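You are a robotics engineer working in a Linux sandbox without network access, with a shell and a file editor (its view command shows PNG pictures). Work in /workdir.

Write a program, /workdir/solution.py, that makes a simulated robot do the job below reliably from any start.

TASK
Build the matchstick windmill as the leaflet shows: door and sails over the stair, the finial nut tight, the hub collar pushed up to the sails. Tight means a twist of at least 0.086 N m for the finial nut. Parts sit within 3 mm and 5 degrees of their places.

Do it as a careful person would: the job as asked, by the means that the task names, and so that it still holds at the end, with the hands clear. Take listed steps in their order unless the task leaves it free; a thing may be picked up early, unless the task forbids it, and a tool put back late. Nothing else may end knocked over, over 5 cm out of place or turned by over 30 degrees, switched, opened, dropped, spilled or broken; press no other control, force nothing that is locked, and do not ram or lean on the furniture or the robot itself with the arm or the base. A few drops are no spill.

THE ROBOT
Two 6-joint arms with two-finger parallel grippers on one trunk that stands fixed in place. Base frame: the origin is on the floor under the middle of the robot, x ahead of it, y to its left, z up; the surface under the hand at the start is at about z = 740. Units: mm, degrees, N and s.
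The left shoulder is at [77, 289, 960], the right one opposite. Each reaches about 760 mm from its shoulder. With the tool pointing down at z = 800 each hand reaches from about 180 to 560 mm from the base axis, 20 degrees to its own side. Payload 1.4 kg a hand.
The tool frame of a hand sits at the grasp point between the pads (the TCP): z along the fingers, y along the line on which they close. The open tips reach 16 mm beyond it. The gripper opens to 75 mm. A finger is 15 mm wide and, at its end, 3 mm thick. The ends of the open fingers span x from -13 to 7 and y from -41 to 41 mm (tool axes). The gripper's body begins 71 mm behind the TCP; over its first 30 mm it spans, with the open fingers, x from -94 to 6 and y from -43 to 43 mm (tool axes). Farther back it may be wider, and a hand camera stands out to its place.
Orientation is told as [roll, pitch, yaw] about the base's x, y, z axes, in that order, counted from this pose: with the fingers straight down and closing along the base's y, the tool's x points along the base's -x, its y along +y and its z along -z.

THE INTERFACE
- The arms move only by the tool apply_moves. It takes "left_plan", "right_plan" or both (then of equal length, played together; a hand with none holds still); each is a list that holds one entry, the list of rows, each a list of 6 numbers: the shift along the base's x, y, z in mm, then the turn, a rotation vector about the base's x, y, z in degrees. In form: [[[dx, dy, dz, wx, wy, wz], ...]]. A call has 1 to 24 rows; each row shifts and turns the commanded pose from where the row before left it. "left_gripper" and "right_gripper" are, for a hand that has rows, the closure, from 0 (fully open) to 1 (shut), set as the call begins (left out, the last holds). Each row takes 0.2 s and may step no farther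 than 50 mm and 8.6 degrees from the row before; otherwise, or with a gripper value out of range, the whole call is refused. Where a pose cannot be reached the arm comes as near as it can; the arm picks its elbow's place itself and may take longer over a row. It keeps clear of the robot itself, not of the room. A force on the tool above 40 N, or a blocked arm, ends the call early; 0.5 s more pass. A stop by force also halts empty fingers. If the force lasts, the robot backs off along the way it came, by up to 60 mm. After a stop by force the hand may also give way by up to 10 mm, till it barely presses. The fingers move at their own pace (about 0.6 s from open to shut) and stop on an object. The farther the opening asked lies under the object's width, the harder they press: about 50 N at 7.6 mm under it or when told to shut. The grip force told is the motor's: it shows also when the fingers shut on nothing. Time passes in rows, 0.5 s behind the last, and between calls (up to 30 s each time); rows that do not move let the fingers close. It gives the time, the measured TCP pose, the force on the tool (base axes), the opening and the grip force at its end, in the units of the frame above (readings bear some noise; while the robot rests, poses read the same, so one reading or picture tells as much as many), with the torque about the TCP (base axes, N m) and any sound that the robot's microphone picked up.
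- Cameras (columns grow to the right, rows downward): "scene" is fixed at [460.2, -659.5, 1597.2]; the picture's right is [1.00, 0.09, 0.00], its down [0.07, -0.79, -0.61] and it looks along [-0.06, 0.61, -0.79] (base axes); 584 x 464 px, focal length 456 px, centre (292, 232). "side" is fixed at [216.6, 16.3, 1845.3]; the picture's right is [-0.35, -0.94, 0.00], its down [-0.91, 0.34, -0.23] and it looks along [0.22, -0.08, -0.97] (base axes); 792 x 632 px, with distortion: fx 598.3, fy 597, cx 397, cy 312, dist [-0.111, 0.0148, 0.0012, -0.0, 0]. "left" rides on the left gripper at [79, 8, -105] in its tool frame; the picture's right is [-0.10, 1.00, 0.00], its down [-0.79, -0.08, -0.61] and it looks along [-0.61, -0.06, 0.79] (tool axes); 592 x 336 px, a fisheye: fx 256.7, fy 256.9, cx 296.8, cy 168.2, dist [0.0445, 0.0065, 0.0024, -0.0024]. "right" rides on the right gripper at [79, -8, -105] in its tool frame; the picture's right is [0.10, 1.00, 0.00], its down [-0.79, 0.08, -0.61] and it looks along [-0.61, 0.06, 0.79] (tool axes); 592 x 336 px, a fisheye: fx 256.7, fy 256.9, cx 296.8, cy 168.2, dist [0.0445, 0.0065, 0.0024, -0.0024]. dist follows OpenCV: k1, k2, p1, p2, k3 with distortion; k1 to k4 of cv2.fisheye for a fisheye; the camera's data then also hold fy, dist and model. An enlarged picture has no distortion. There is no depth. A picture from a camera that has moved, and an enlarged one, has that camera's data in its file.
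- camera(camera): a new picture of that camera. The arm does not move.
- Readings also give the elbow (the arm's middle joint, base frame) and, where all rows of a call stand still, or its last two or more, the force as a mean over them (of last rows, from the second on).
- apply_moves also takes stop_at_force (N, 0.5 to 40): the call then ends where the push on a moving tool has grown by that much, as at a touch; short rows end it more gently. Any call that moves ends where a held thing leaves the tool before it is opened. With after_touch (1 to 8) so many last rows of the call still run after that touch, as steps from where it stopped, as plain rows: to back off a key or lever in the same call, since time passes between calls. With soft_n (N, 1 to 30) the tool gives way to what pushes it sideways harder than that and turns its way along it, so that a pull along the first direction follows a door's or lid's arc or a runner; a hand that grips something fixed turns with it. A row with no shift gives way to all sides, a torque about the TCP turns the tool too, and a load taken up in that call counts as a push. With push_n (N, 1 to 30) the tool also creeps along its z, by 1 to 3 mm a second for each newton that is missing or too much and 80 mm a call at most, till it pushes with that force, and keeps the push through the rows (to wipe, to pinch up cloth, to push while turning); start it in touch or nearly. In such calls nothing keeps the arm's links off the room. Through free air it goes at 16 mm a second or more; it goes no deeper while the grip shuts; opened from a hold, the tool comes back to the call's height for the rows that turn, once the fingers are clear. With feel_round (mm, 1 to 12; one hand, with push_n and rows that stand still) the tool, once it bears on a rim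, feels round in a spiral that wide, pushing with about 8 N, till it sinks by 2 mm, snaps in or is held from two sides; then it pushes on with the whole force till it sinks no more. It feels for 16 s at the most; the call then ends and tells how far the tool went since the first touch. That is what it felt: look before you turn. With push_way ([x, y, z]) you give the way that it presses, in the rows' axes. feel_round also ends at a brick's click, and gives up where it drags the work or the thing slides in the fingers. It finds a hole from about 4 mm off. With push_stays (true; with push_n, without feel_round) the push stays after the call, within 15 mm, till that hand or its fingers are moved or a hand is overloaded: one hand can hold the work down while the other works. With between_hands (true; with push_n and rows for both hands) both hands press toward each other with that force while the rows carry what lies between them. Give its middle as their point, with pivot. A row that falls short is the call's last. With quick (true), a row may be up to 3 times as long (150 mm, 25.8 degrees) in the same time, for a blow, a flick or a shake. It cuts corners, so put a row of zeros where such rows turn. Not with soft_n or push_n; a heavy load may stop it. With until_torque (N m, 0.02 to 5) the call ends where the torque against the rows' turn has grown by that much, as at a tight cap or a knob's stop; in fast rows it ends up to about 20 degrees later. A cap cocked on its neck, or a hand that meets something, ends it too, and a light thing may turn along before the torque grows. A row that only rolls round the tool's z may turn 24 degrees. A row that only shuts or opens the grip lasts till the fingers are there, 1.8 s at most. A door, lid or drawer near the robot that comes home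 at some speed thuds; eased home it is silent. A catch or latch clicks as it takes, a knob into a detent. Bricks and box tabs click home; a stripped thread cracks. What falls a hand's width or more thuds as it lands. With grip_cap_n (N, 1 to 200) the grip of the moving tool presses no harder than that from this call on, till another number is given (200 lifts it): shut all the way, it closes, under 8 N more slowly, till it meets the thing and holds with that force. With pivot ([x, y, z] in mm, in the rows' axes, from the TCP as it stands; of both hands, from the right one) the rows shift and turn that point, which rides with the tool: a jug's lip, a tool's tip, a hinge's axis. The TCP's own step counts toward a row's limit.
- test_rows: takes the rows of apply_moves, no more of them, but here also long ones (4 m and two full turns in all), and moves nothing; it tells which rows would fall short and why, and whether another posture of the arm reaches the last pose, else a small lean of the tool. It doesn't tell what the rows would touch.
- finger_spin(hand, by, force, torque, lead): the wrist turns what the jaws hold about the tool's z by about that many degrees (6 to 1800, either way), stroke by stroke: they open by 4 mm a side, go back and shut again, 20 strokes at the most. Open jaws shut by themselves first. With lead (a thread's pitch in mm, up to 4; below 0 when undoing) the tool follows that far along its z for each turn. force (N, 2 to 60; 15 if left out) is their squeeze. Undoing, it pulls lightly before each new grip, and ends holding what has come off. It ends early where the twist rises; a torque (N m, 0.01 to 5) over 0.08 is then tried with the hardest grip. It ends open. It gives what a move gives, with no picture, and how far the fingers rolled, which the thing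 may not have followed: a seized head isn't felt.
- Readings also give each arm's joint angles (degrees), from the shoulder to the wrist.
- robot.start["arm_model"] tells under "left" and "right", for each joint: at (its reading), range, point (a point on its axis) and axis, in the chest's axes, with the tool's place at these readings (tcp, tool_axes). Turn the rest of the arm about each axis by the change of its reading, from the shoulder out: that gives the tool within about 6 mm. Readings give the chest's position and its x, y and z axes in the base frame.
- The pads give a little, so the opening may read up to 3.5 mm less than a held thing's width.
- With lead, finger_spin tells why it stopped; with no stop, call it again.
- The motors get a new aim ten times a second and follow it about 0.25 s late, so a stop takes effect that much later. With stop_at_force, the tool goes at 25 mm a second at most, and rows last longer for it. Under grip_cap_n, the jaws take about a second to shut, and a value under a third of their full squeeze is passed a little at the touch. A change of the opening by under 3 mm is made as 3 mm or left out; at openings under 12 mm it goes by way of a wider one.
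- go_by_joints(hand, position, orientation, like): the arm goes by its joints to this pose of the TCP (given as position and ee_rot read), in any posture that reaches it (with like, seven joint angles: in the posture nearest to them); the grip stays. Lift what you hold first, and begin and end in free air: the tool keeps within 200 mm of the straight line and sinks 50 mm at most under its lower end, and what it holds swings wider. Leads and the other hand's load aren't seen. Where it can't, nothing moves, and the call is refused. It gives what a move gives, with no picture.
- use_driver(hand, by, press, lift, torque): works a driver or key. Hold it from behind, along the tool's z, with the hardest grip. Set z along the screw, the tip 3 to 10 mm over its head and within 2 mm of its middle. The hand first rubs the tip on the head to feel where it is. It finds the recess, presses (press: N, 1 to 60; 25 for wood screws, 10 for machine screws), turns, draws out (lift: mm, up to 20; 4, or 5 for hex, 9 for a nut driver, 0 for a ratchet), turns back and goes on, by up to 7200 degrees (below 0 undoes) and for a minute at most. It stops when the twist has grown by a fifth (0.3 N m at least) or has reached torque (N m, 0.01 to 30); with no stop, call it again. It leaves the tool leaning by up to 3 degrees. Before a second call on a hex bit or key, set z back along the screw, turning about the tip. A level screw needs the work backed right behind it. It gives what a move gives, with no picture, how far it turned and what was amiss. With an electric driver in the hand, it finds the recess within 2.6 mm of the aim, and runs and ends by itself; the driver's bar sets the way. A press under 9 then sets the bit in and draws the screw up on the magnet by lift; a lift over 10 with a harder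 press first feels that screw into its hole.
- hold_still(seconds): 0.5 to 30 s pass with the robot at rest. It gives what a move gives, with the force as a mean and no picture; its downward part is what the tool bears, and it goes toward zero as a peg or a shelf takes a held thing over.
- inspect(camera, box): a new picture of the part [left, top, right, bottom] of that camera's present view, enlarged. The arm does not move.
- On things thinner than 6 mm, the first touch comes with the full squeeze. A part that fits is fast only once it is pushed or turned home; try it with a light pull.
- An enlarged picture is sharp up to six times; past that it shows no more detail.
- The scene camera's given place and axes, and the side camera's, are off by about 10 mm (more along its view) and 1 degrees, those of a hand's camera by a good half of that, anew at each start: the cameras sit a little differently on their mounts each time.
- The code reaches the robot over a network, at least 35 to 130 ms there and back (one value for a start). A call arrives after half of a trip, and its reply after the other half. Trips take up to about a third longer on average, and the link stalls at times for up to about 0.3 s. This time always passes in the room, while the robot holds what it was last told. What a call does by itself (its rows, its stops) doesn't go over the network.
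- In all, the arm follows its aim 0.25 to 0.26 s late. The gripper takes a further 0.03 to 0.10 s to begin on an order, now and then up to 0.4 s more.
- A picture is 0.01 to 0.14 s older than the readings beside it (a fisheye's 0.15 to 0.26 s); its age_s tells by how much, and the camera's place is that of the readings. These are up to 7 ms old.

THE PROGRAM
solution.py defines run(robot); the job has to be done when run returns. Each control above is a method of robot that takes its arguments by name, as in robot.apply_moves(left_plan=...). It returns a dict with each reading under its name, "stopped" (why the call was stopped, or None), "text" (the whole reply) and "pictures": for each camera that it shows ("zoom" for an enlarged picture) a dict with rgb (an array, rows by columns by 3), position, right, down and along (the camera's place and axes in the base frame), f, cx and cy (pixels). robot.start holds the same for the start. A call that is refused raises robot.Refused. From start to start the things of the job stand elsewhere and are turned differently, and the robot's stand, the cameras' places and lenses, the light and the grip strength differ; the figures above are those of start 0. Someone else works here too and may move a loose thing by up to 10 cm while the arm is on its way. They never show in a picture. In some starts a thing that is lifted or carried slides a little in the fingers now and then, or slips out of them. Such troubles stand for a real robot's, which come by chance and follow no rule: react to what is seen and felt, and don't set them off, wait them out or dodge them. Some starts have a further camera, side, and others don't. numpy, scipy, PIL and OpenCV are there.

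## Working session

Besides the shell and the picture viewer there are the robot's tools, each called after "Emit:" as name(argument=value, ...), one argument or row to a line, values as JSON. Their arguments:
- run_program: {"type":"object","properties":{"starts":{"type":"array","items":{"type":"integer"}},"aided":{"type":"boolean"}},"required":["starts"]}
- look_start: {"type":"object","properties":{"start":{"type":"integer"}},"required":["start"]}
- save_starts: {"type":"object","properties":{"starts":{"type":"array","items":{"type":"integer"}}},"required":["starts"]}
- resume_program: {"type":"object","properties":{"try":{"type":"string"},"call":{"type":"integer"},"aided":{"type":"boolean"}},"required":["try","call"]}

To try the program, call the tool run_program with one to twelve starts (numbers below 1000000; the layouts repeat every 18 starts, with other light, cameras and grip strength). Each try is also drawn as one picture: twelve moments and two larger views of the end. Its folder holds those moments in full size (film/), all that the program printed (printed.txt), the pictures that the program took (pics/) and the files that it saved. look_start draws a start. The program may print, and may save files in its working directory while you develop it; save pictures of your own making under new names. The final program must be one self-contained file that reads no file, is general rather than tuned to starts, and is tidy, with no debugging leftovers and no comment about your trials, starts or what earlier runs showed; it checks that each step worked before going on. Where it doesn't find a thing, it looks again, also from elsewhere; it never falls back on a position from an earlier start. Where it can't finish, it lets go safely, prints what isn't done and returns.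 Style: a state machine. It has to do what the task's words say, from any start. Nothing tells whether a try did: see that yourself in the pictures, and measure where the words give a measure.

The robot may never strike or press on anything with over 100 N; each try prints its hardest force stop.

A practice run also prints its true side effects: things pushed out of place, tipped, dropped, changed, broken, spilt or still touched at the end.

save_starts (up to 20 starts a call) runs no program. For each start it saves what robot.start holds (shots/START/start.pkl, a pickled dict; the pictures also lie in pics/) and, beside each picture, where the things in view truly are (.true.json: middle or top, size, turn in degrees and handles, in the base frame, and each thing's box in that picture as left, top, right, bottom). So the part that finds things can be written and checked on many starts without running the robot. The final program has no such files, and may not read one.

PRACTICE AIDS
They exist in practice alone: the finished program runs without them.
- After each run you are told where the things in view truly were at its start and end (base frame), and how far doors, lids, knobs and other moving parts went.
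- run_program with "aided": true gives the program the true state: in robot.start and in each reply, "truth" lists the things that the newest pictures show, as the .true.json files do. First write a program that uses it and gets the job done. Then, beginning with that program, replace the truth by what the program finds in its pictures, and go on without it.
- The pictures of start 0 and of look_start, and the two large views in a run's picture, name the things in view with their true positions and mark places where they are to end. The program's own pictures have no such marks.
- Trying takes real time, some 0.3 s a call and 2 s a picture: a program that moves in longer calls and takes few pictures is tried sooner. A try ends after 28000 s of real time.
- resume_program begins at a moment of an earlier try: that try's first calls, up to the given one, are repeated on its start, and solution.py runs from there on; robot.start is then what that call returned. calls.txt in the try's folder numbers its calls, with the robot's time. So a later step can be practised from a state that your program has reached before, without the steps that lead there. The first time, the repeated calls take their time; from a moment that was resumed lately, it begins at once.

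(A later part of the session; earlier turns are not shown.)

```bash
cd /workdir; cat src/e_vision.py src/f_space.py
```

```text
from d_kit import *

# ----------------------------------------------------------------------------
# Vision: colours, edges, and the fit of shapes to a picture
# ----------------------------------------------------------------------------

# The look of each material from shade to full light, after white balance.
SHADES = {
    WOOD: [(45, 28, 14), (100, 68, 36), (170, 128, 78), (225, 190, 140), (248, 232, 195)],
    BROWN: [(22, 10, 7), (55, 25, 15), (120, 65, 40), (195, 130, 95)],
    RED: [(35, 6, 5), (90, 15, 12), (160, 40, 32), (215, 75, 62)],
    GREEN: [(12, 22, 8), (40, 70, 25), (100, 140, 75), (150, 185, 125)],
    BLUE: [(8, 12, 35), (25, 40, 95), (70, 95, 165), (120, 145, 215)],
    BRASS: [(45, 30, 8), (110, 80, 22), (190, 150, 60), (245, 215, 130)],
    STEEL: [(70, 68, 66), (235, 233, 230)],
    WHITE: [(70, 66, 58), (150, 146, 138), (235, 232, 225), (255, 255, 252)],
    DARK: [(5, 4, 4), (35, 26, 20)],
    BEECH: [(70, 48, 30), (150, 115, 80), (240, 205, 165)],
    RIM: [(30, 22, 15), (75, 55, 38), (130, 105, 85)],
    MAT: [(35, 36, 39), (95, 97, 105), (165, 168, 182)],
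    TABLE: [(70, 70, 71), (250, 250, 252)],
    BLACK: [(5, 5, 5), (55, 55, 56)],
}
# Brightness and two colour differences, weighted by how much they tell.
OPPONENT = np.array([[0.1, 0.1, 0.1], [1.0, -1.0, 0.0], [0.35, 0.35, -0.7]], np.float32).T


def colour_costs():
    """A table, by colour in 64 steps a channel, of how unlike each material it is."""
    level = np.arange(64, dtype=np.float32) * 4 + 1.5
    rgb = np.stack(np.meshgrid(level, level, level, indexing="ij"), -1).reshape(-1, 3)
    seen = rgb @ OPPONENT
    table = np.full((len(rgb), OTHER + 1), 3.0, np.float32)
    for material, shades in SHADES.items():
        knots = np.array(shades, np.float32) @ OPPONENT
        wanted = np.stack([np.interp(seen[:, 0], knots[:, 0], k) for k in knots.T], 1)
        off, strength = seen - wanted, norm(wanted[:, 1:])
        hue = unit(wanted[:, 1:] + 1e-3)
        along = (off[:, 1:] * hue).sum(1)
        across = off[:, 1] * hue[:, 1] - off[:, 2] * hue[:, 0]
        noise = 2.5 + 0.04 * seen[:, 0]
        square = ((off[:, 0] / 3) ** 2 + (along / (noise + 0.2 * strength)) ** 2
                  + (across / (noise + 0.05 * strength)) ** 2)
        table[:, material] = 2 * np.log1p(square / 3)
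    return table


COSTS = colour_costs()


def costs_of(rgb):
    index = np.clip(rgb, 0, 255).astype(np.int32) >> 2
    return COSTS[(index[..., 0] << 12) + (index[..., 1] << 6) + index[..., 2]]


def sample(image, uv):
    """Values of an image at pixel positions of any shape."""
    flat = uv.reshape(len(uv), -1, 2).astype(np.float32)
    values = cv2.remap(image, flat, None, cv2.INTER_LINEAR, borderMode=cv2.BORDER_REPLICATE)
    return values.reshape(uv.shape[:-1] + image.shape[2:])


class View:
    """A picture without distortion, and the best known pose of its camera."""

    def __init__(self, picture, tool, mount, target, gain, screens):
        self.pose, self.mount, self.target, self.screens = tool @ mount, mount, target, screens
        self.f = picture["f"]
        self.middle = np.array([picture["cx"], picture["cy"]]) - 0.5
        self.rgb = np.clip(picture["rgb"] * np.float32(gain) + 0.5, 0, 255).astype(np.uint8)
        self.size = np.array(self.rgb.shape[1::-1])
        self.closed, self.lines, self.doubt = {}, None, spread(0.01, 0.003)

    @property
    def tool(self):
        return self.pose @ inv(self.mount)

    def local(self, points):
        return (points - self.pose[:3, 3]) @ self.pose[:3, :3]

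    def project(self, points):
        local = self.local(points)
        return local[..., :2] / np.maximum(local[..., 2:], 1e-3) * self.f + self.middle

    def rays(self, uv):
        local = np.concatenate([(uv - self.middle) / self.f, np.ones(uv.shape[:-1] + (1,))], -1)
        return unit(local @ self.pose[:3, :3].T)

    def on_plane(self, uv, height):
        return meet_level(self.pose[:3, 3], self.rays(uv), height)

    def shows(self, uv, border=2):
        return ((uv > border) & (uv < self.size - 1 - border)).all(-1)

    def plain(self, point):
        """The picture with the dark joints between the matchsticks near a point filled in."""
        width = int(np.clip(round(0.2 * self.f / max(self.local(point)[2], 50)), 0, 2)) * 2 + 1
        if width not in self.closed:
            kernel = cv2.getStructuringElement(cv2.MORPH_ELLIPSE, (width, width))
            smooth = cv2.GaussianBlur(self.rgb, (0, 0), 0.6)
            self.closed[width] = cv2.morphologyEx(smooth, cv2.MORPH_CLOSE, kernel)
        return self.closed[width]

    def ridges(self):
        """How much brighter than its surroundings each pixel of the mat is."""
        if self.lines is None:
            soft = cv2.GaussianBlur(np.float32(self.rgb), (0, 0), 1.0)
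            grey, broad = soft.mean(2), cv2.GaussianBlur(soft.mean(2), (0, 0), 2.5)
            mat = cv2.erode((costs_of(soft)[..., MAT] < 2.5).astype(np.uint8), np.ones((7, 7)))
            self.lines = np.clip((grey - broad) / (broad + 10), -0.04, 0.04) * mat
        return self.lines

    def covered(self, bodies):
        """Which pixels show some bodies."""
        mask = np.zeros(self.rgb.shape[:2], np.uint8)
        for body in bodies:
            for corners, _ in body.shape.solids:
                points = apply(body.pose, corners)
                ahead = self.local(points)[:, 2] - 10
                front, back = (a.ravel() for a in np.meshgrid(np.flatnonzero(ahead > 0), np.flatnonzero(ahead <= 0)))
                cut = points[front] + (points[back] - points[front]) * (ahead[front] / (ahead[front] - ahead[back]))[:, None]
                if (ahead > 0).any():
                    uv = self.project(np.vstack([points[ahead > 0], cut]))
                    cv2.fillConvexPoly(mask, cv2.convexHull(uv.round().astype(np.int32)), 1)
        return mask > 0

    def cast(self, uv, bodies):
        return cast(self.pose[:3, 3], self.rays(uv), bodies)


class Edges:
    """The points of some bodies' edges that a view should show, and what lies on either side."""

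    def __init__(self, view, bodies, others=()):
        eye = view.pose[:3, 3]
        points, steps, index = [], [], []
        for body in bodies:
            shape = body.shape
            facing = shape.normals @ apply(inv(body.pose), eye) + shape.offsets > 0
            one, two = shape.sides.T
            sharp = (shape.normals[one] * shape.normals[two]).sum(1) < 0.6
            keep = np.flatnonzero((facing[one] != facing[two]) | (facing[one] & sharp))
            points.append(apply(body.pose, shape.edge_points[keep]))
            steps.append(shape.edge_steps[keep] @ body.pose[:3, :3].T)
            index.append(keep)
        points, steps, index = np.vstack(points), np.vstack(steps), np.concatenate(index)
        uv = view.project(points)
        along = view.project(points + steps / 2) - view.project(points - steps / 2)
        scale = view.f / np.maximum(view.local(points)[:, 2], 1e-3)
        keep = view.shows(uv, 4) & (norm(along) > 0.25 * scale * norm(steps))
        points, uv, along, scale, index = (a[keep] for a in (points, uv, along, scale, index))
        across = unit(along)[:, ::-1] * [1, -1]
        side = across * np.maximum(0.45 * scale, 1.2)[:, None]
        hits = view.cast(np.vstack([uv, uv - side, uv + side]), list(bodies) + list(others))
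        depth, material, normal, number = (np.split(a, 3) for a in hits)
        reach = norm(points - eye)
        own = [(number[k] >= 0) & (number[k] < len(bodies)) for k in (1, 2)]
        hidden = [(depth[k] < reach - 1.5) & ~own[k - 1] for k in (1, 2)]
        rise = normal[1][:, 2] - normal[2][:, 2]
        keep = ((depth[0] > reach - 0.6) & ~hidden[0] & ~hidden[1] & (own[0] | own[1])
                & ((material[1] != material[2]) | (np.abs(rise) > 0.5)))
        self.points, self.along, self.across = points[keep], along[keep], across[keep]
        self.scale, self.rise, self.index = scale[keep], rise[keep], index[keep]
        self.materials = material[1][keep], material[2][keep]
        self.own = own[0][keep], own[1][keep]

    def find(self, view, points, reach):
        """Where the picture shows these edges within reach mm: offsets in pixels, and weights."""
        count, rows = 12, np.arange(len(points))
        step = np.maximum(reach * self.scale / 8, 0.6)
        offsets = np.arange(-count, count + 1)
        line = view.project(points)[:, None] + (offsets * step[:, None])[..., None] * self.across[:, None]
        taps = np.array([-0.4, -0.2, 0, 0.2, 0.4])[:, None] * self.along[:, None, None]
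        rgb = sample(view.plain(points.mean(0)), line[:, :, None] + taps).mean(2)

        costs = costs_of(rgb)
        sides = [costs[rows, :, material] for material in self.materials]
        for k in (0, 1):
            rest = costs.copy()
            rest[rows, :, self.materials[1 - k]] = np.inf
            sides[k] = np.where(self.own[k][:, None], sides[k], np.minimum(sides[k], rest.min(2) + 1))
        same = (self.materials[0] == self.materials[1])[:, None]
        lead = np.cumsum(np.c_[0 * step, np.tanh((sides[1] - sides[0]) / 2)], 1)
        inner = np.arange(4, 2 * count - 3)
        colour = (lead[:, inner] - lead[:, inner - 4] - lead[:, inner + 5] + lead[:, inner + 1]) / 8

        seen = rgb @ OPPONENT * np.float32([3.0, 1.3, 1.3])
        change = (seen[:, inner + 1] - seen[:, inner - 1]
                  + 0.5 * (seen[:, inner + 2] - seen[:, inner - 2]))
        strength = norm(change) / (14 + 0.12 * seen[:, inner, 0])
        shading = np.tanh(-change[..., 0] * np.sign(self.rise)[:, None] / 40)
        fitting = np.exp(-np.minimum(sides[0], sides[1])[:, inner] / 6)
        evidence = np.log1p(strength) + np.where(same, shading * fitting - 0.6, 1.5 * colour)
        score = evidence - 0.6 * (offsets[inner] / 8) ** 2
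        best = np.clip(score.argmax(1), 1, len(inner) - 2)
        low, mid, high = (evidence[rows, best + k] for k in (-1, 0, 1))
        fine = np.clip(0.5 * (high - low) / np.maximum(2 * mid - low - high, 1e-3), -0.7, 0.7)
        return (offsets[inner][best] + fine) * step, np.clip(mid - 0.5, 0, 1.5) / 1.5

    def slopes(self, view, points):
        """By how many pixels each edge moves across itself for a shift of its point."""
        local = view.local(points)
        depthwise = -(self.across * local[:, :2]).sum(1) / local[:, 2]
        return np.c_[self.across, depthwise] * (view.f / local[:, 2:]) @ view.pose[:3, :3].T


NO_ROWS = np.zeros((0, 6)), np.zeros(0), np.zeros(0), np.zeros(0)


def edge_rows(view, bodies, others, reach, origin):
    """How edges move for a motion of bodies about origin, how far off they are, and their weights."""
    edges = Edges(view, bodies, others) if bodies else None
    if not edges or len(edges.points) < 3:
        return NO_ROWS
    offsets, clear = edges.find(view, edges.points, reach)
    across = edges.slopes(view, edges.points) / edges.scale[:, None]
    return (np.c_[across, np.cross(edges.points - origin, across)], offsets / edges.scale, clear,
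            np.hypot(0.2, 0.5 / edges.scale))


class Grid:
    """The pieces of the mat's lines that a view shows: one every 10 mm, each fifth one stronger."""

    PIECES = np.array([(axis, k % 5 == 0, *np.roll([way * (BOARD_SIZE[axis] / 2 - 10 * k), b], axis), 0)
                       for axis, way in ((0, -1), (1, 1)) for k in range(1, int(BOARD_SIZE[axis] / 10))
                       for b in np.arange(20, BOARD_SIZE[1 - axis] - 19, 20) - BOARD_SIZE[1 - axis] / 2])

    def __init__(self, view, board, others):
        points = apply(board.pose, self.PIECES[:, 2:])
        sight = points - view.pose[:3, 3]
        keep = np.flatnonzero(view.shows(view.project(points), 8) & (view.local(points)[:, 2] > 40)
                              & (sight[:, 2] < -0.3 * norm(sight)))
        keep = keep[view.cast(view.project(points[keep]), others)[3] < 0]
        keep = keep[np.argsort(norm(sight[keep]) * (1 - 0.4 * self.PIECES[keep, 1]))[:500]]
        self.axis, self.strong = self.PIECES[keep, 0].astype(int), self.PIECES[keep, 1] > 0
        self.points, self.across = points[keep], board.pose[:3, :3].T[self.axis]
        self.pixel = view.local(self.points)[:, 2] / view.f
        rise = (sight[keep] * self.across).sum(1) / sight[keep, 2]
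        self.slant = self.across - Z * rise[:, None]

    def profiles(self, view, offsets):
        lines = self.points[:, None] + offsets[..., None] * self.across[:, None]
        along = np.linspace(-9, 9, 16)[:, None] * np.cross(Z, self.across)[:, None, None]
        return sample(view.ridges(), view.project(lines[:, :, None] + along)).mean(2)

    def slopes(self, origin):
        return np.c_[unit(self.slant), np.cross(self.points - origin, unit(self.slant))]

    def lock(self, view, doubt):
        """The camera's motion, likely under its covariance, that brings most lines onto the picture's."""
        offsets, slopes = np.linspace(-16, 16, 81), self.slopes(view.pose[:3, 3]) * norm(self.slant)[:, None]
        profiles = np.clip(self.profiles(view, offsets), 0, 0.02) * (1 + self.strong)[:, None]
        profiles = cv2.GaussianBlur(profiles.astype(np.float32), (9, 1), 1.3)
        random, root = np.random.default_rng(0), np.linalg.cholesky(doubt)
        tries, rows = random.normal(size=(3000, 6)) * 1.5, np.arange(len(slopes)) * len(offsets)
        for width in (0.6, 0.4, 0.25, 0.15, 0):
            index = np.clip(tries @ (slopes @ root).T / 0.4 + 40.5, 0, 80).astype(np.int32)
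            score = profiles.ravel()[index + rows].mean(1) / (profiles.mean() + 1e-9)
            best = tries[np.argsort(0.01 * (tries ** 2).sum(1) - score)[:40]]
            tries = np.vstack([best, np.repeat(best, 15, 0) + random.normal(size=(600, 6)) * width])
        return root @ best[0]

    def rows(self, view, reach):
        """As edge_rows, for a motion of the mat about the camera."""
        if not len(self.points):
            return NO_ROWS
        step = np.maximum(0.5 * self.pixel * norm(self.slant), reach / 8)
        profile = self.profiles(view, np.arange(-8, 9) * step[:, None])
        best, rows = profile[:, 1:-1].argmax(1) + 1, np.arange(len(step))
        low, mid, high = (profile[rows, best + k] for k in (-1, 0, 1))
        fine = np.clip(0.5 * (high - low) / np.maximum(2 * mid - low - high, 1e-6), -0.7, 0.7)
        return (self.slopes(view.pose[:3, 3]), (best - 8 + fine) * step / norm(self.slant),
                4 * np.clip(mid / 0.006 - 0.25, 0, 1), np.hypot(0.08, 0.35 * self.pixel))


def robust_step(rows, reach, stiffness, pull):
    """The motion that best explains the rows under a prior, what they tell, and the share that agrees."""
    slopes, misses, clear, noise = (np.concatenate(a) for a in zip(*rows))
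    step, weights = np.linalg.solve(stiffness, pull), 0 * clear
    step *= min(1, 0.2 * reach / max(np.abs(slopes @ step).max(initial=0), 1e-9))
    for narrowing in (0.8, 0.5, 0.3, 0.25, 0.25):
        width = np.maximum(narrowing * reach, noise)
        weights = clear / (1 + ((misses - slopes @ step) / width) ** 2) ** 2 / (2 * width) ** 2
        told = slopes.T @ (slopes * weights[:, None])
        step = np.linalg.solve(told + stiffness, slopes.T @ (weights * misses) + pull)
    agreeing = (clear > 0.25) & (np.abs(misses - slopes @ step) < 2 * noise)
    return step, told, agreeing


def narrowing_reaches(first):
    """Search distances from the first down to 1 mm."""
    count = int(np.ceil(np.log(max(first, 1.5)) / np.log(1.5))) + 1
    return np.r_[np.geomspace(max(first, 1.5), 1, count), 1]


class Fit:
    """The outcome of fitting: a pose, its covariance, and the share and number of edges that agree."""

    def __init__(self, at, doubt, agreeing):
        self.pose, self.doubt = at, doubt
        self.share, self.count = agreeing.sum() / max(len(agreeing), 1), agreeing.sum()


def fit_together(bodies, doubts, views, others, reach, starts=None):
    """Fits bodies and cameras to the edges in the views; each is expected at its pose, within its doubt."""
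    bodies = [Body(body.shape, body.pose) for body in bodies]
    things = bodies + views
    expected = [thing.pose for thing in things]
    stiffness = np.linalg.inv(block_diag(*doubts, *(view.doubt for view in views)))
    for body, start in zip(bodies, starts or ()):
        body.pose = start
    for reach in narrowing_reaches(reach):
        rows = []
        for (b, body), (v, view) in itertools.product(enumerate(bodies), enumerate(views, len(bodies))):
            rest = [other for other in bodies if other is not body] + list(others) + view.screens
            own, *measured = edge_rows(view, [body], rest, reach, body.pose[:3, 3])
            slopes = np.zeros((len(own), len(things), 6))
            slopes[:, b], slopes[:, v] = own, -own
            slopes[:, v, 3:] -= np.cross(body.pose[:3, 3] - view.pose[:3, 3], own[:, :3])
            rows.append((slopes.reshape(len(own), 6 * len(things)), *measured))
        pull = stiffness @ np.concatenate([gap(thing.pose, at) for thing, at in zip(things, expected)])
        step, told, agreeing = robust_step(rows, reach, stiffness, pull)
        for thing, own in zip(things, step.reshape(-1, 6)):
            thing.pose = moved(thing.pose, own)
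    doubt = np.linalg.inv(told + stiffness)
    counts = np.cumsum([len(row[0]) for row in rows])[len(views) - 1::len(views)]
    return [Fit(body.pose, doubt[6 * b:6 * b + 6, 6 * b:6 * b + 6], own)
            for b, (body, own) in enumerate(zip(bodies, np.split(agreeing, counts)))]


def fit_shape(shape, expected, doubt, views, others, reach, start=None):
    """Fits one shape and leaves the cameras as they are."""
    views = [copy.copy(view) for view in views]
    return fit_together([Body(shape, expected)], [doubt], views, others, reach, [expected if start is None else start])[0]


def fit_camera(view, doubt, board, anchors, others, reach):
    """Moves a view's camera to where the mat and some known bodies are seen in their places."""
    expected, stiffness, grid = view.pose, np.linalg.inv(doubt), None
    others = list(others) + view.screens
    for reach in narrowing_reaches(reach):
        if reach < 3 and grid is None:
            grid = Grid(view, board, anchors + others)
            if len(grid.points) > 30:
                view.pose = moved(view.pose, -grid.lock(view, doubt))
        if grid is None:
            rows = [edge_rows(view, [board] + anchors, others, reach, view.pose[:3, 3])]
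        else:
            rows = [edge_rows(view, anchors, [board] + others, reach, view.pose[:3, 3]),
                    grid.rows(view, reach)]
        step, told, agreeing = robust_step(rows, reach, stiffness, stiffness @ gap(expected, view.pose))
        view.pose, doubt = moved(view.pose, -step), np.linalg.inv(told / 10 + stiffness)
    return Fit(view.pose, np.linalg.inv(told + stiffness / 25), agreeing)
from e_vision import *

# ----------------------------------------------------------------------------
# Free space: the arm as a set of balls, and how far they keep from bodies
# ----------------------------------------------------------------------------


def finger_points():
    """Points on the finger that closes toward -y, as it stands when shut."""
    zs, backs, inners, outers = np.array(FINGER[::-1]).T
    points = []
    for z in (16, 13, 10, 6, 2, -3, -9, -16, -24, -33, -45, -60):
        back, inner, outer = (np.interp(z, zs, a) for a in (backs, inners, outers))
        count = int((6 - back) / (4.5 if z > -10 else 8 if z > -30 else 14)) + 2
        points += [(x, y, z) for x in np.linspace(back, 6, count) for y in (inner, outer)]
    return np.array(points)


FINGER_POINTS = finger_points()
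# x, y, z and radius, in the tool's frame, of the gripper's body and of the camera on its rod.
BODY_BALLS = np.array([(x, y, -84, 18) for x in (-82, -57, -32, -6) for y in (-32, -11, 11, 32)]
                      + [(-44, 0, z, 35) for z in (-115, -140, -165)]
                      + [(x, 0, -115, 10) for x in (0, 16, 32, 48, 64)]
                      + [(86, y, -114, 17) for y in (-8, 8)], float)
# The same for the links behind the gripper, by the number of the link.
LINK_BALLS = {1: np.array([(0, 0, z, 45) for z in (130, 200, 264)], float),
              2: np.array([(x, 0, 55, 42) for x in (50, 100, 150, 200, 245)], float),
              3: np.array([(30, 0, 20, 38), (74, 0, 0, 36), (74, 0, 60, 44)], float)}
BEAM_MIDDLE, BEAM_SIZE = np.array([30.0, 0, 820]), np.array([272.0, 848, 64])
# The beam that bears the arms, and the links by their numbers, as far as they may block a camera's view.
BEAM = Shape([box(*BEAM_SIZE + 14, BLACK)], 200)
LINK_SHAPES = {0: Shape([stack(8, [(-110, 96), (30, 96)], BLACK)], 200),
               1: Shape([stack(8, [(-30, 76), (300, 76)], BLACK)], 200),
               2: Shape([box((-45, 285), 86, (-30, 100), BLACK)], 200),
               3: Shape([box((0, 120), 90, (-40, 105), BLACK)], 200),
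               6: Shape([box((0, 104), 44, (-135, -95), BLACK)], 200)}


def gripper_balls(opening):
    """The gripper in the tool's frame."""
    finger = np.vstack([np.c_[FINGER_POINTS, np.zeros(len(FINGER_POINTS))],
                        [(x, 13, -68, 13) for x in (-86, -64, -42, -20, -2)]]) + [0, opening / 2, 0, 0]
    return np.vstack([finger, finger * [1, -1, 1, 1], BODY_BALLS])


def shape_balls(shape, at):
    """A carried shape, as points along its edges."""
    points = np.vstack([shape.corners, shape.edge_points[::3]])
    points = points[np.unique(np.round(points / 3), axis=0, return_index=True)[1]]
    return np.c_[apply(at, points), np.zeros(len(points))]


def link_balls(side, tools):
    """Centres and radii of the arm behind the gripper, for a stack of tool poses."""
    frames = links(side, inverse(side, tools))
    return (np.concatenate([apply(frames[k], balls[:, :3]) for k, balls in LINK_BALLS.items()], -2),
            np.concatenate([balls[:, 3] for balls in LINK_BALLS.values()]))


def body_room(side, q):
    """How far a hand keeps from the beam that bears the arms and from its own upper arm."""
    frames = links(side, q)
    balls = np.vstack([BODY_BALLS[[0, 3, 12, 15, 16, 18, -2, -1]], [(0, y, -70, 14) for y in (-50, 50)]])
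    centres = np.concatenate([apply(frames[6], balls[:, :3]), apply(frames[3], LINK_BALLS[3][:, :3])], -2)
    radii = np.r_[balls[:, 3], LINK_BALLS[3][:, 3]]
    beam = norm(np.maximum(np.abs(centres - BEAM_MIDDLE) - BEAM_SIZE / 2, 0))
    arm = norm(centres[..., None, :] - apply(frames[1], np.outer([-50, 0, 50, 100, 150], Z))[..., None, :, :])
    return (np.minimum(beam, arm.min(-1) - 40) - radii).min(-1)


def clearance(centres, radii, bodies, enough=25.0):
    """For each of a stack of sets of balls, their least distance from the bodies, up to enough."""
    least = np.full(len(centres), float(enough))
    low, high = (centres - radii[:, None]).min(1) - enough, (centres + radii[:, None]).max(1) + enough
    for body in bodies:
        shape, corners = body.shape, apply(body.pose, body.shape.corners)
        sets = np.flatnonzero(((low < corners.max(0)) & (high > corners.min(0))).all(1))
        local = (centres[sets] - body.pose[:3, 3]) @ body.pose[:3, :3]
        outside = (np.abs(local - shape.centre) - (shape.high - shape.centre)).max(-1)
        which, ball = np.nonzero(outside < radii + least[sets, None])
        if len(which):
            np.minimum.at(least, sets[which], shape.distance(local[which, ball]) - radii[ball])
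    return least


def straight(start, end, step=4.0):
    """Poses along the straight way from one pose to another, without the first."""
    way = gap(start, end)
    count = int(np.ceil(max(norm(way[:3]) / step, norm(way[3:]) / DEG / step * 2.5, 1)))
    return np.array([moved(start, way * k / count) for k in range(1, count + 1)])


def joint_line(side, start, end, step):
    """Joint angles from start to end, without the first, about step mm and step / 6 degrees apart."""
    tools = forward(side, np.linspace(start, end, 7))
    ways = gaps(tools[:-1], tools[1:])
    longest = max(norm(ways[:, :3]).max(), norm(ways[:, 3:]).max() / DEG * 6) * 6
    return np.linspace(start, end, int(longest / step) + 2)[1:]
```

```bash
cd /workdir; cat src/g_hand.py
```

```text
from f_space import *

# ----------------------------------------------------------------------------
# A hand: its moves against the joints' friction, its grip and its camera
# ----------------------------------------------------------------------------

FULL_OPENING = 75.0
# How far each joint trails its command by friction, and its stiffness in N mm per radian.
FRICTION = np.radians([0.35, 1.15, 0.7, 0.65, 0.65, 0.6])
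RUN_UP = np.radians([0.6, 1.0, 1.0, 1.2, 0.9, 1.0])
SCATTER = np.radians([0.12, 0.35, 0.35, 0.17, 0.1, 0.2])
STIFFNESS = np.array([80e3, 80e3, 80e3, 10e3, 10e3, 10e3])


class Trouble(Exception):
    """A step did not work."""


class NoWay(Trouble):
    """An arm cannot get to a pose."""


class Stopped(Trouble):
    """A move ended early."""


class Load:
    """A part in a hand: the grasp that was meant, and the part's pose in the tool's frame."""

    def __init__(self, part, grasp, at):
        self.part, self.grasp, self.pose = part, grasp, at


def camera_pose(picture):
    u, _, v = np.linalg.svd(np.c_[picture["right"], picture["down"], picture["along"]])
    return pose(u @ v, picture["position"])


class Hand:
    """One arm with its gripper and camera. Poses are true ones unless they are called read."""

    def __init__(self, robot, name):
        self.robot, self.name, self.side = robot, name, SIDES[name]
        self.model, self.play = ArmModel(self.side), np.zeros(6)
        self.read(robot.start)
        self.command = self.q.copy()
        self.trail = np.array([-FRICTION, FRICTION])
        self.lens = robot.start["pictures"][name]
        self.read_mount = inv(self.reading) @ camera_pose(self.lens)
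        self.mount_error, self.mount_known = np.eye(4), False
        rgb = self.lens["rgb"].reshape(-1, 3) + 1.0
        rgb = rgb[rgb.max(1) > np.percentile(rgb.max(1), 35)]
        self.gain = 1 / np.median(rgb / rgb.mean(1, keepdims=True), 0)
        self.load = None

    def read(self, reply):
        angles = Rotation.from_euler("xyz", reply[f"{self.name}_ee_rot"], degrees=True)
        self.reading = pose(angles.as_matrix() @ DOWN, reply[f"{self.name}_position"])
        self.q = inverse(self.side, self.reading)
        self.opening = reply[f"{self.name}_grip_width"]
        self.force = np.array(reply[f"{self.name}_ft_force"])
        self.reply = reply

    @property
    def tool(self):
        return self.model.true(self.q, self.play)

    @property
    def mount(self):
        return self.mount_error @ self.read_mount

    def bearing(self, point):
        """The heading from the shoulder toward a point."""
        return np.arctan2(*(point - shoulder(self.side))[1::-1])

    def gripper(self):
        return Body(Shape(finger_solids(self.opening) + [PALM], 200), self.tool)

    def arm(self, q=None):
        """The beam and the arm's links, from the shoulder out."""
        stand, frames = self.model.ends(self.model.x)[0], links(self.side, self.q if q is None else q)
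        return [Body(BEAM, stand @ shift(BEAM_MIDDLE))] + [Body(s, stand @ frames[k]) for k, s in LINK_SHAPES.items()]

    def outline(self):
        return [self.gripper()] + self.arm()[1:]

    # Moves

    def run(self, commands, **options):
        """Plays a list of joint commands, split where one is too long for a row."""
        steps = []
        for before, command in itertools.pairwise([self.command, *commands]):
            steps.extend(joint_line(self.side, before, command, 48))
        for first in range(0, len(steps), 24):
            chunk, before = np.array(steps[first:first + 24]), self.q
            tools = forward(self.side, np.vstack([self.command, chunk]))
            rows = gaps(tools[:-1], tools[1:]) / np.r_[1, 1, 1, DEG, DEG, DEG]
            self.read(self.robot.apply_moves(**{f"{self.name}_plan": [rows.tolist()]}, **options))
            self.command = chunk[-1]
            self.track_backlash(before, chunk)
            if self.reply["stopped"]:
                self.command = self.q.copy()
                raise Stopped(f"the {self.name} arm was stopped: {self.reply['stopped']}")
            if "out of reach" in self.reply["text"]:
                self.reset()
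                raise NoWay(f"the {self.name} arm fell short")

    def reset(self, q=None):
        """Sets the commanded pose outright, after a call that has left it somewhere unknown."""
        self.command = self.q.copy() if q is None else q
        at, before = forward(self.side, self.command), self.q
        angles = Rotation.from_matrix(at[:3, :3] @ DOWN).as_euler("xyz", degrees=True)
        self.read(self.robot.go_by_joints(hand=self.name, position=at[:3, 3].tolist(), orientation=angles.tolist(),
                                          like=self.reply[f"{self.name}_joint angles"]))
        self.track_backlash(before, [self.command])

    def track_backlash(self, before, commands):
        motor = [before]
        for command in commands:
            motor.append(np.clip(motor[-1], command - self.trail[1], command - self.trail[0]))
        steps = np.diff(motor, axis=0)
        made, wanted = self.q - before, motor[-1] - before
        one_way = np.abs(steps).sum(0) < np.abs(wanted) + 0.1 * DEG
        for step in np.where(one_way, made / len(steps), steps):
            self.play = np.clip(self.play + step / ArmModel.BACKLASH, -1, 1)

    def follow(self, path, **options):
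        """Goes through joint readings, leading each joint by as much as it trails."""
        way, commands = np.zeros(6), []
        for before, q in itertools.pairwise([self.q, *path]):
            way = np.clip(way + (q - before) / (0.25 * FRICTION), -1, 1)
            commands.append(q + self.trail.mean(0) + way * np.diff(self.trail, axis=0)[0] / 2)
        last_stretch = path[-1] - (self.q if len(path) < 3 else path[-3])
        self.run(commands, **options)
        for joint in np.flatnonzero((np.abs(way) == 1) & (np.abs(last_stretch) > FRICTION)):
            k, trailed = int(way[joint] > 0), self.command[joint] - self.q[joint]
            self.trail[k, joint] += 0.15 * np.clip(trailed - self.trail[k, joint], -0.5 * DEG, 0.5 * DEG)

    def joints_along(self, tools):
        """Joint readings for a row of poses that begins where the hand is."""
        path, play = self.model.joints(tools, self.play), [self.play]
        for step in np.diff(np.vstack([self.q, path]), axis=0):
            play.append(np.clip(play[-1] + step / ArmModel.BACKLASH, -1, 1))
        return self.model.joints(tools, np.array(play[1:]))

    def glide(self, tool, step=6.0, **options):
        """Goes straight to a pose, by step mm a row."""
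        self.follow(self.joints_along(straight(self.tool, tool, step)), **options)

    def peck(self, point, spot, way, beyond):
        """Carries a point of the tool through a spot and some way beyond, by turning one joint alone."""
        driver, rate, rest = self.line_up(point, spot, way)
        command, length = rest.copy(), (spot - apply(self.tool, point)) @ way + beyond
        command[driver] = self.q[driver] + rate * length + np.sign(rate) * FRICTION[driver] * 1.3
        self.run([*np.linspace(rest, command, 5), command])

    def line_up(self, point, spot, way, tolerance=0.45):
        """Sets two joints so that a turn of a third carries a point of the tool through a spot.

        A joint cannot make a small step, for it sticks and then slips; so it takes a run-up, from
        the side away from the work, until it happens to stop in the right place. Gives the third
        joint and its turn for a millimetre along way.
        """
        slopes = jacobian(self.side, self.q, apply(self.tool, point))[:3].T
        driver = int(np.argmax(np.abs(unit(slopes) @ way) - 0.1 * (norm(slopes) < 300) - (norm(slopes) < 120)))
        pair = list(max(itertools.combinations(np.delete(np.arange(5), driver), 2), key=lambda two: abs(
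            np.linalg.det(unit(slopes[[driver, *two]]))) / (norm(slopes) * SCATTER)[list(two)].sum()))
        sides = np.where(slopes @ way > 0, 1.0, -1.0)
        rest, lead = self.q.copy(), FRICTION * 1.25
        for attempt in range(14):
            turns = np.zeros(6)
            for _ in range(2):
                reached = apply(self.model.true(self.q + turns, self.play), point)
                turns[[driver] + pair] += np.linalg.solve(slopes[[driver] + pair].T, spot - reached)
            across = (slopes - np.outer(slopes @ way / (slopes[driver] @ way), slopes[driver])) * turns[:, None]
            if norm(across.sum(0)) < tolerance * (1 + attempt / 14):
                break
            moving = [j for j in pair if norm(across[j]) > 0.6 * tolerance] or pair
            play = np.where(np.isin(np.arange(6), moving), sides, self.play)
            wanted = self.q + turns + ArmModel.BACKLASH * (play - self.play)
            back, fore = rest.copy(), rest.copy()
            back[moving] = (wanted - sides * (RUN_UP + FRICTION))[moving]
            fore[moving] = (wanted + sides * lead)[moving]
            self.run([back, back, back, fore, fore])
            self.play[moving] = sides[moving]
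            lead[moving] += 0.6 * (sides * (wanted - self.q))[moving]
            rest[moving] = (self.q + 0.3 * sides * FRICTION)[moving]
        return driver, 1 / (slopes[driver] @ way), rest

    def grip(self, opening, **options):
        closure = float(np.clip(1 - opening / FULL_OPENING, 0, 1))
        self.run([self.command], **{f"{self.name}_gripper": closure}, **options)

    def squeeze(self, force):
        self.grip(0, grip_cap_n=force)
        if self.reply[f"{self.name}_grasp_force"] < 0.6 * force:
            self.run([self.command] * 3)

    def back_off(self, distance):
        self.glide(self.tool @ shift(0, 0, -distance))

    # The camera

    def picture(self, point, radius):
        """An enlarged view of a ball in the room."""
        lens, local = self.lens, apply(inv(self.tool @ self.mount), point)
        off = np.arctan2(norm(local[:2]), local[2])
        off *= 1 + sum(k * off ** (2 * n + 2) for n, k in enumerate(lens["dist"]))
        middle = unit(local[:2]) * off * lens["f"] + [lens["cx"], lens["cy"]]
        size = np.array(lens["rgb"].shape[1::-1])
        half = np.clip(np.arctan2(radius, norm(local)) * lens["f"], 50, size[1] / 2)
        middle = np.clip(middle, half, size - half)
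        frame = np.r_[middle - half, middle + half].round().astype(int).tolist()
        picture = self.robot.inspect(camera=self.name, box=frame)["pictures"]["zoom"]
        mount = self.mount_error @ inv(self.reading) @ camera_pose(picture)
        mount[:3, 3] = self.mount[:3, 3]
        return View(picture, self.tool, mount, point, self.gain, [self.gripper(), *self.arm()[:3]])
```

```bash
cd /workdir; cat src/h_scene.py
```

```text
from g_hand import *

# ----------------------------------------------------------------------------
# The scene: what stands where, and how the hands get round it
# ----------------------------------------------------------------------------

MAT_HEIGHT = 752.0
GROUND_ON_BOARD = shift(15, 0, 0)
MAT_COLOUR = np.array(SHADES[MAT][1]) / np.mean(SHADES[MAT][1])


def surroundings_solids():
    """Room to keep out of, from the board's middle: the leaflet behind it, the tools to its right."""
    leaflet = [(x + 0.35 * (z + 12), y, z) for x in (168, 500) for y in (-285, 230) for z in (-12, 330)]
    return [(np.array(leaflet, float), OTHER), box((48, 174), (-690, -478), (-12, 10), OTHER),
            box((-185, 35), (-700, -535), (-12, 110), OTHER)]


class Scene:
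    """Both hands and all that is known to stand on the table."""

    def __init__(self, robot):
        self.robot = robot
        self.hands = [Hand(robot, name) for name in SIDES]
        self.board = Body(Shape(board_solids(), 8), shift(450, 100, MAT_HEIGHT))
        self.ground = Body(Shape(ground_solids(), 3), None)
        self.holders = Body(Shape(holder_solids(), 4), None)
        self.surroundings = Body(Shape(surroundings_solids(), 200), None)
        self.unseen = Body(Shape([box(700, 1400, (-12, 140), OTHER)], 200), None)
        self.keep_out = [self.surroundings, self.unseen]
        self.set_board(self.board.pose)
        self.parts = []

    def set_board(self, at):
        self.board.pose = self.holders.pose = self.surroundings.pose = self.unseen.pose = at
        self.ground.pose = at @ GROUND_ON_BOARD

    def standing(self, without=()):
        """The bodies that are known and not in a hand."""
        held = [hand.load.part for hand in self.hands if hand.load]
        parts = [part for part in self.parts if part.pose is not None and part not in held]
        return [body for body in [self.board, self.ground, self.holders] + parts if body not in without]

    def move(self, body, at):
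        """Notes a new pose of the ground or a built part; what is built on it goes along."""
        for part in self.parts:
            if part.built and part.parent is body:
                self.move(part, at @ inv(body.pose) @ part.pose)
        body.pose = at

    def other(self, hand):
        return self.hands[self.hands[0] is hand]

    # Getting about

    def room(self, hand, tools, opening=None, carried=None, without=(), enough=25.0, brush=0.0):
        """How far the arm keeps from everything at some tool poses; the tips may come nearer the mat by brush."""
        balls = gripper_balls(hand.opening if opening is None else opening)
        if carried is not None:
            balls = np.vstack([balls, carried])
        centres, radii = link_balls(hand.side, tools)
        centres = np.concatenate([centres, apply(tools, balls[:, :3])], 1)
        tips = np.r_[0 * radii, (balls[:, 2] > 5) * (balls[:, 3] == 0) * brush]
        radii = np.r_[radii, balls[:, 3]]
        things = self.standing([self.board, *without]) + self.keep_out
        return np.min([clearance(centres, radii, things, enough),
                       clearance(centres, radii - tips, [self.board], enough),
                       body_room(hand.side, hand.model.joints(tools, rounds=0))], 0)

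    def arm_balls(self, hand, tools):
        balls = np.vstack([BODY_BALLS[[0, 3, 12, 15, 16, 18, -1]] + [0, 0, 0, 10], (-10, 0, -20, 55)])
        centres, radii = link_balls(hand.side, tools)
        return np.concatenate([centres, apply(tools, balls[:, :3])], -2), np.r_[radii, balls[:, 3]]

    def room_between_arms(self, hand, tools, other_tool=None):
        other = self.other(hand)
        theirs, their_radii = self.arm_balls(other, other.tool if other_tool is None else other_tool)
        ours, radii = self.arm_balls(hand, tools)
        return (norm(ours[:, :, None] - theirs) - radii[:, None] - their_radii).min((1, 2))

    def route(self, hand, goal, opening):
        """Corners, in joint readings, of a way to a pose that keeps clear of everything."""
        start, end = hand.q, hand.model.joints(goal)
        carried = shape_balls(hand.load.part.shape, hand.load.pose) if hand.load else None

        def room_at(qs):
            tools = hand.model.true(np.array(qs))
            return np.minimum(self.room(hand, tools, opening, carried), self.room_between_arms(hand, tools))

        end_rooms = room_at([start, end])

        def free(a, b):
            qs = np.vstack([a, joint_line(hand.side, a, b, 16)])
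            away = [norm(forward(hand.side, qs)[:, :3, 3] - forward(hand.side, q)[:3, 3]) for q in (start, end)]
            needed = np.minimum(20, np.minimum(*(r - 1.5 + 0.1 * d for r, d in zip(end_rooms, away))))
            return (room_at(qs[::4]) > needed[::4]).all() and (room_at(qs) > needed).all()

        def raised(tool, up, back):
            inward = unit((shoulder(hand.side) - tool[:3, 3]) * [1, 1, 0])
            q = hand.model.joints(shift(up * Z + back * inward) @ tool)
            return np.clip(q, LOWEST + np.radians([4, 4, 18, 4, 4, 4]), HIGHEST - 4 * DEG)

        if free(start, end):
            return [end]
        detours = [(0, 0), (30, 0), (60, 20), (0, 60), (110, 30), (50, 110), (170, 60), (130, 150), (240, 130)]
        outs, ins = ([(norm(d), q) for d in detours for q in [raised(tool, *d) if any(d) else own] if free(own, q)]
                     for tool, own in ((hand.tool, start), (goal, end)))
        for (_, a), (_, b) in sorted(itertools.product(outs, ins), key=lambda p: p[0][0] + p[1][0]):
            if free(a, b):
                return [a, b, end]
        raise NoWay(f"the {hand.name} arm finds no free way")

    def travel(self, hand, goal, opening=None):
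        """Takes a hand to a pose through free air, slowing toward the end; its fingers may be set on the way."""
        path = [hand.q]
        for corner in self.route(hand, goal, opening):
            if norm(corner - path[-1]) > 1e-6:
                path.extend(joint_line(hand.side, path[-1], corner, 26 if hand.load else 36))
        if opening is not None:
            hand.grip(opening)
        if len(path) > 1:
            hand.follow(path[1:-1] + [path[-1] + share * (path[-2] - path[-1]) for share in (0.4, 0.12, 0)])

    def try_travel(self, hand, goal):
        """Travels to a pose if it is within reach and free; tells whether it was."""
        if slack(hand.model.joints(goal)) > 3 and min(self.room(hand, goal[None])[0],
                                                      self.room_between_arms(hand, goal[None])[0]) > 10:
            with contextlib.suppress(NoWay):
                self.travel(hand, goal)
                return True
        return False

    def rest_pose(self, hand):
        return pose(tool_axes(hand.side * 25 * DEG, 10 * DEG), (235, hand.side * 400, 1010))

    def park(self, hand):
        if norm(gap(hand.tool, self.rest_pose(hand))[:3]) > 30:
            self.travel(hand, self.rest_pose(hand))

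    def aimed(self, hand, point, distance, rot, off_axis=20.0):
        """The tool pose with axes rot that shows a point, from a distance, beside the fingers."""
        sight = hand.mount[:3, :3] @ [0, -np.sin(off_axis * DEG), np.cos(off_axis * DEG)]
        return pose(rot, point - (rot @ (distance * sight + hand.mount[:3, 3])[..., None])[..., 0])

    def viewpoints(self, hand, point, distances):
        """Tool poses within reach that show a point, and the camera's lines of sight."""
        heading, lean, roll, distance = np.stack(np.meshgrid(
            np.radians(np.arange(-75, 76, 15)), np.radians(np.arange(0, 61, 15)), np.radians([-60, -30, 0, 30, 60]),
            distances)).reshape(4, -1)
        tools = self.aimed(hand, point, distance[:, None], tool_axes(hand.bearing(point) + heading, lean, roll))
        q = hand.model.joints(tools, rounds=0)
        tools = tools[(slack(q) > 8) & (body_room(hand.side, q) > 22) & (tools[:, 2, 3] > MAT_HEIGHT + 60)]
        return tools, point - (tools @ hand.mount)[:, :3, 3]

    def go_to_best(self, hand, tools, costs, points, subjects=()):
        """Takes a hand to the cheapest of some viewpoints that is free, where hiding some points costs more."""
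        joints = hand.model.joints(tools, rounds=0)
        costs = costs + norm(joints - hand.q) / 8
        order = np.argsort(costs)
        order = order[self.room_between_arms(hand, tools[order]) > 35][:400]
        screens, ranked = self.standing([self.board, *subjects]) + self.other(hand).outline(), []
        for batch in np.split(order, range(20, len(order), 20)) if len(order) else ():
            if len(ranked) > 5 and costs[batch[0]] > min(ranked)[0]:
                break
            for k in batch[self.room(hand, tools[batch]) > 22]:
                eye = (tools[k] @ hand.mount)[:3, 3]
                depth = cast(eye, unit(points - eye), screens + hand.arm(joints[k])[:3])[0]
                ranked.append((costs[k] + 6 * np.mean(depth < norm(points - eye) - 3), k))
        for _, k in sorted(ranked)[:12]:
            with contextlib.suppress(NoWay):
                return self.travel(hand, tools[k])
        raise NoWay(f"the {hand.name} hand finds no place to look from")

    def look_along(self, hand, point, radius, sight):
        """Takes a view of a patch of the table, as nearly as may be along a line of sight."""
        tools, sights = self.viewpoints(hand, point, (380, 430))
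        ring = point + 0.8 * radius * turn(Z, np.arange(8) * 45 * DEG)[:, 0]
        costs = 4 * norm(unit(sights) - unit(sight)) + norm(sights) / 300
        self.go_to_best(hand, tools, costs, np.vstack([point, ring]), [self.ground, self.holders])
        return self.look(hand, point, radius)

    def watch(self, hand, points, subjects, sweep=()):
        """Puts a hand where its camera sees some points across the line of sight of the other hand's.

        It keeps clear of the poses through which the other hand is going to sweep.
        """
        other, middle = self.other(hand), points.mean(0)
        theirs = unit(middle - (other.tool @ other.mount)[:3, 3])
        tools, sights = self.viewpoints(hand, middle, (230, 290, 360))
        costs = (unit(sights) @ theirs) ** 2 * 3 + norm(sights) / 300 + (unit(sights)[:, 2] + 0.42) ** 2 * 8
        for tool in sweep:
            clear = self.room_between_arms(hand, tools, tool) > 35
            tools, costs = tools[clear], costs[clear]
        self.go_to_best(hand, tools, costs, points, subjects)

    # Looking

    def bodies(self, without=()):
        """All parts and fixtures where they are, held ones too."""
        held = [Body(h.load.part.shape, h.tool @ h.load.pose) for h in self.hands
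                if h.load and h.load.part not in without]
        return self.standing(without) + held

    def look(self, hand, point, radius, strained=False):
        """A view of a ball in the room, with the camera's place checked against the mat.

        An arm that presses on something is bent beyond its readings, so nothing is learnt from it.
        """
        view = self.picture(hand, point, radius)
        if not self.place_camera(hand, view, learn=not strained):
            if norm(hand.q - hand.model.latest[0]) > 4 * DEG and not strained:
                self.locate(hand)
            view.pose, view.screens[0].pose = hand.tool @ view.mount, hand.tool
            if norm(hand.q - hand.model.latest[0]) < 4 * DEG and not strained:
                view.doubt = carried(ArmModel.SCATTER * 3, view.pose[:3, 3] - hand.tool[:3, 3])
        return view

    def picture(self, hand, point, radius):
        view = hand.picture(point, radius)
        view.screens += self.other(hand).outline()
        return view

    def locate(self, hand, reach=2.0):
        """Checks a camera's place from a wide picture of the mat where it sees the most of it."""
        camera = hand.tool @ hand.mount
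        points = apply(self.board.pose, Grid.PIECES[::7, 2:])
        sights = points - camera[:3, 3]
        local = unit(sights) @ camera[:3, :3]
        shown = (local[:, 2] > 0.5) & (np.abs(local[:, 1]) < 0.55) & (unit(sights)[:, 2] < -0.35)
        screens = self.bodies([self.board]) + [hand.gripper()] + hand.arm()[:3] + self.other(hand).outline()
        shown[shown] = cast(camera[:3, 3], unit(sights[shown]), screens)[3] < 0
        if shown.sum() < 10:
            return False
        near = (local[shown] @ local[shown].T > np.cos(24 * DEG)) / norm(sights[shown]) ** 2
        middle = np.average(points[shown], 0, near[near.sum(1).argmax()])
        return self.place_camera(hand, self.picture(hand, middle, 0.5 * norm(middle - camera[:3, 3])), reach)

    def place_camera(self, hand, view, reach=2.0, learn=True):
        """Moves a view's camera to where the mat says it is, and teaches the arm's model that."""
        tool, others = hand.tool, self.bodies([self.board, self.ground])
        lever, expected = view.pose[:3, 3] - tool[:3, 3], view.pose
        view.doubt = (2 if learn else 8) * carried(hand.model.uncertainty(hand.q, hand.play), lever)
        view.fit = fit = fit_camera(view, view.doubt, self.board, [self.ground], others, reach)
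        if fit.share < 0.65 or fit.count < 100:
            view.pose = expected
            return False
        if learn:
            self.balance(hand, view, others + [self.ground])
            hand.model.learn(hand.q, hand.play, view.tool, carried(fit.doubt, -lever))
        view.doubt = np.linalg.inv(np.linalg.inv(fit.doubt) / 4 + np.linalg.inv(view.doubt))
        view.screens[0].pose = view.tool
        return True

    def balance(self, hand, view, others):
        """Sets the camera's colour gains so that the mat has its known colour."""
        uv = np.stack(np.meshgrid(*(np.linspace(20, n - 20, 16) for n in view.size)), -1).reshape(-1, 2)
        uv = uv[view.cast(uv, [self.board] + others + view.screens)[1] == MAT]
        if len(uv) > 40:
            rgb = sample(cv2.blur(np.float32(view.rgb), (7, 7)), uv)
            seen = np.median(rgb / (rgb.mean(1, keepdims=True) + 1), 0)
            hand.gain = hand.gain * np.clip(MAT_COLOUR / seen * seen.mean(), 0.9, 1.1) ** 0.5

    def measure_mount(self, hand):
        """Finds how the camera sits on the hand from a picture of the open fingers."""
        view = hand.picture(apply(hand.tool, (0, 0, 0)), 72)
        view.pose, view.screens = view.mount, []
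        shape = Shape(finger_solids(hand.opening)[:2] + finger_solids(hand.opening)[3:5], 1.5)
        view.screens = [Body(Shape([box((-94, 8), 130, (-100, -42), BLACK)], 200), np.eye(4))]
        fit = fit_shape(shape, np.eye(4), spread(8, 0.5), [view], [], 9)
        if fit.share > 0.45:
            hand.mount_error, hand.mount_known = inv(fit.pose) @ hand.mount_error, True
        return fit

    def ground_in(self, view):
        """The outline in a view of the green ground and, roughly, its middle in the room; or None."""
        red, green, blue = np.moveaxis(cv2.GaussianBlur(np.float32(view.rgb), (0, 0), 2), 2, 0)
        green = (green > 1.06 * np.maximum(red, blue) + 2).astype(np.uint8)
        best, least = None, 0.55
        for outline in cv2.findContours(green, cv2.RETR_EXTERNAL, cv2.CHAIN_APPROX_NONE)[0]:
            outline = outline[:, 0].astype(float)
            if len(outline) > 80 and view.shows(outline).all():
                flat = view.on_plane(outline, MAT_HEIGHT + GROUND_SIZE[2])[:, :2].astype(np.float32)
                middle, sides, _ = cv2.minAreaRect(flat)
                unlike = (np.abs(np.log((np.sort(sides) + 1) / GROUND_SIZE[1::-1])).max()
                          + 1 - cv2.contourArea(flat) / (np.prod(sides) + 1))
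                if unlike < least:
                    best, least = (outline, np.r_[middle, MAT_HEIGHT + GROUND_SIZE[2]]), unlike
        return best

    def views_of_ground(self, hand):
        """Looks for the ground, first where the board is taken to be and then all round."""
        for aside in ((0, 0), (0, 160), (0, -160), (-110, 0), (90, 0), (-110, 200), (-110, -200)):
            point = self.ground.pose[:3, 3] + (*aside, 0)
            tool = self.aimed(hand, point, 380, tool_axes(hand.bearing(point), 15 * DEG), 18)
            if self.try_travel(hand, tool):
                if not hand.mount_known:
                    self.measure_mount(hand)
                found = self.ground_in(hand.picture(point, 330))
                view = found and hand.picture(found[1], 170)
                if view and (found := self.ground_in(view)):
                    yield view, *found

    def align_with_ground(self, hand, view, outline):
        """Moves a view's camera, within its doubt, until an outline in it lies on the ground's."""
        start, top = view.pose, self.ground.pose[:3, 3] + GROUND_SIZE * Z
        lever = start[:3, 3] - hand.tool[:3, 3]
        root = np.linalg.cholesky(carried(hand.model.uncertainty(hand.q, hand.play), lever))

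        def misses(x):
            view.pose = moved(start, root @ x)
            flat = view.on_plane(outline[::len(outline) // 60], top[2]) - top
            return np.r_[(np.abs(flat) - GROUND_SIZE / 2)[:, :2].max(1) / 5, x]

        misses(least_squares(misses, np.zeros(6), loss="soft_l1").x)
        view.screens[0].pose = view.tool

    def calibrate(self, hand):
        """Ties a hand's readings to the board, from pictures of the ground taken in several postures."""
        for view, outline, middle in self.views_of_ground(hand):
            if hand is self.hands[0]:
                self.set_board(shift(*middle[:2], MAT_HEIGHT) @ inv(GROUND_ON_BOARD))
            self.align_with_ground(hand, view, outline)
            if self.place_camera(hand, view, 10):
                break
        else:
            raise Trouble(f"the {hand.name} camera does not find the ground")
        point = self.ground.pose[:3, 3] + GROUND_SIZE * Z
        for aside, lean, roll in ((0, 20, 0), (0, 40, 0), (30, 35, 0), (-30, 35, 0), (0, 30, 50), (0, 30, -50)):
            axes = tool_axes(hand.bearing(point) + aside * DEG, lean * DEG, roll * DEG)
            if self.try_travel(hand, self.aimed(hand, point, 330, axes)):
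                self.place_camera(hand, self.picture(hand, point, 120), 6)
```

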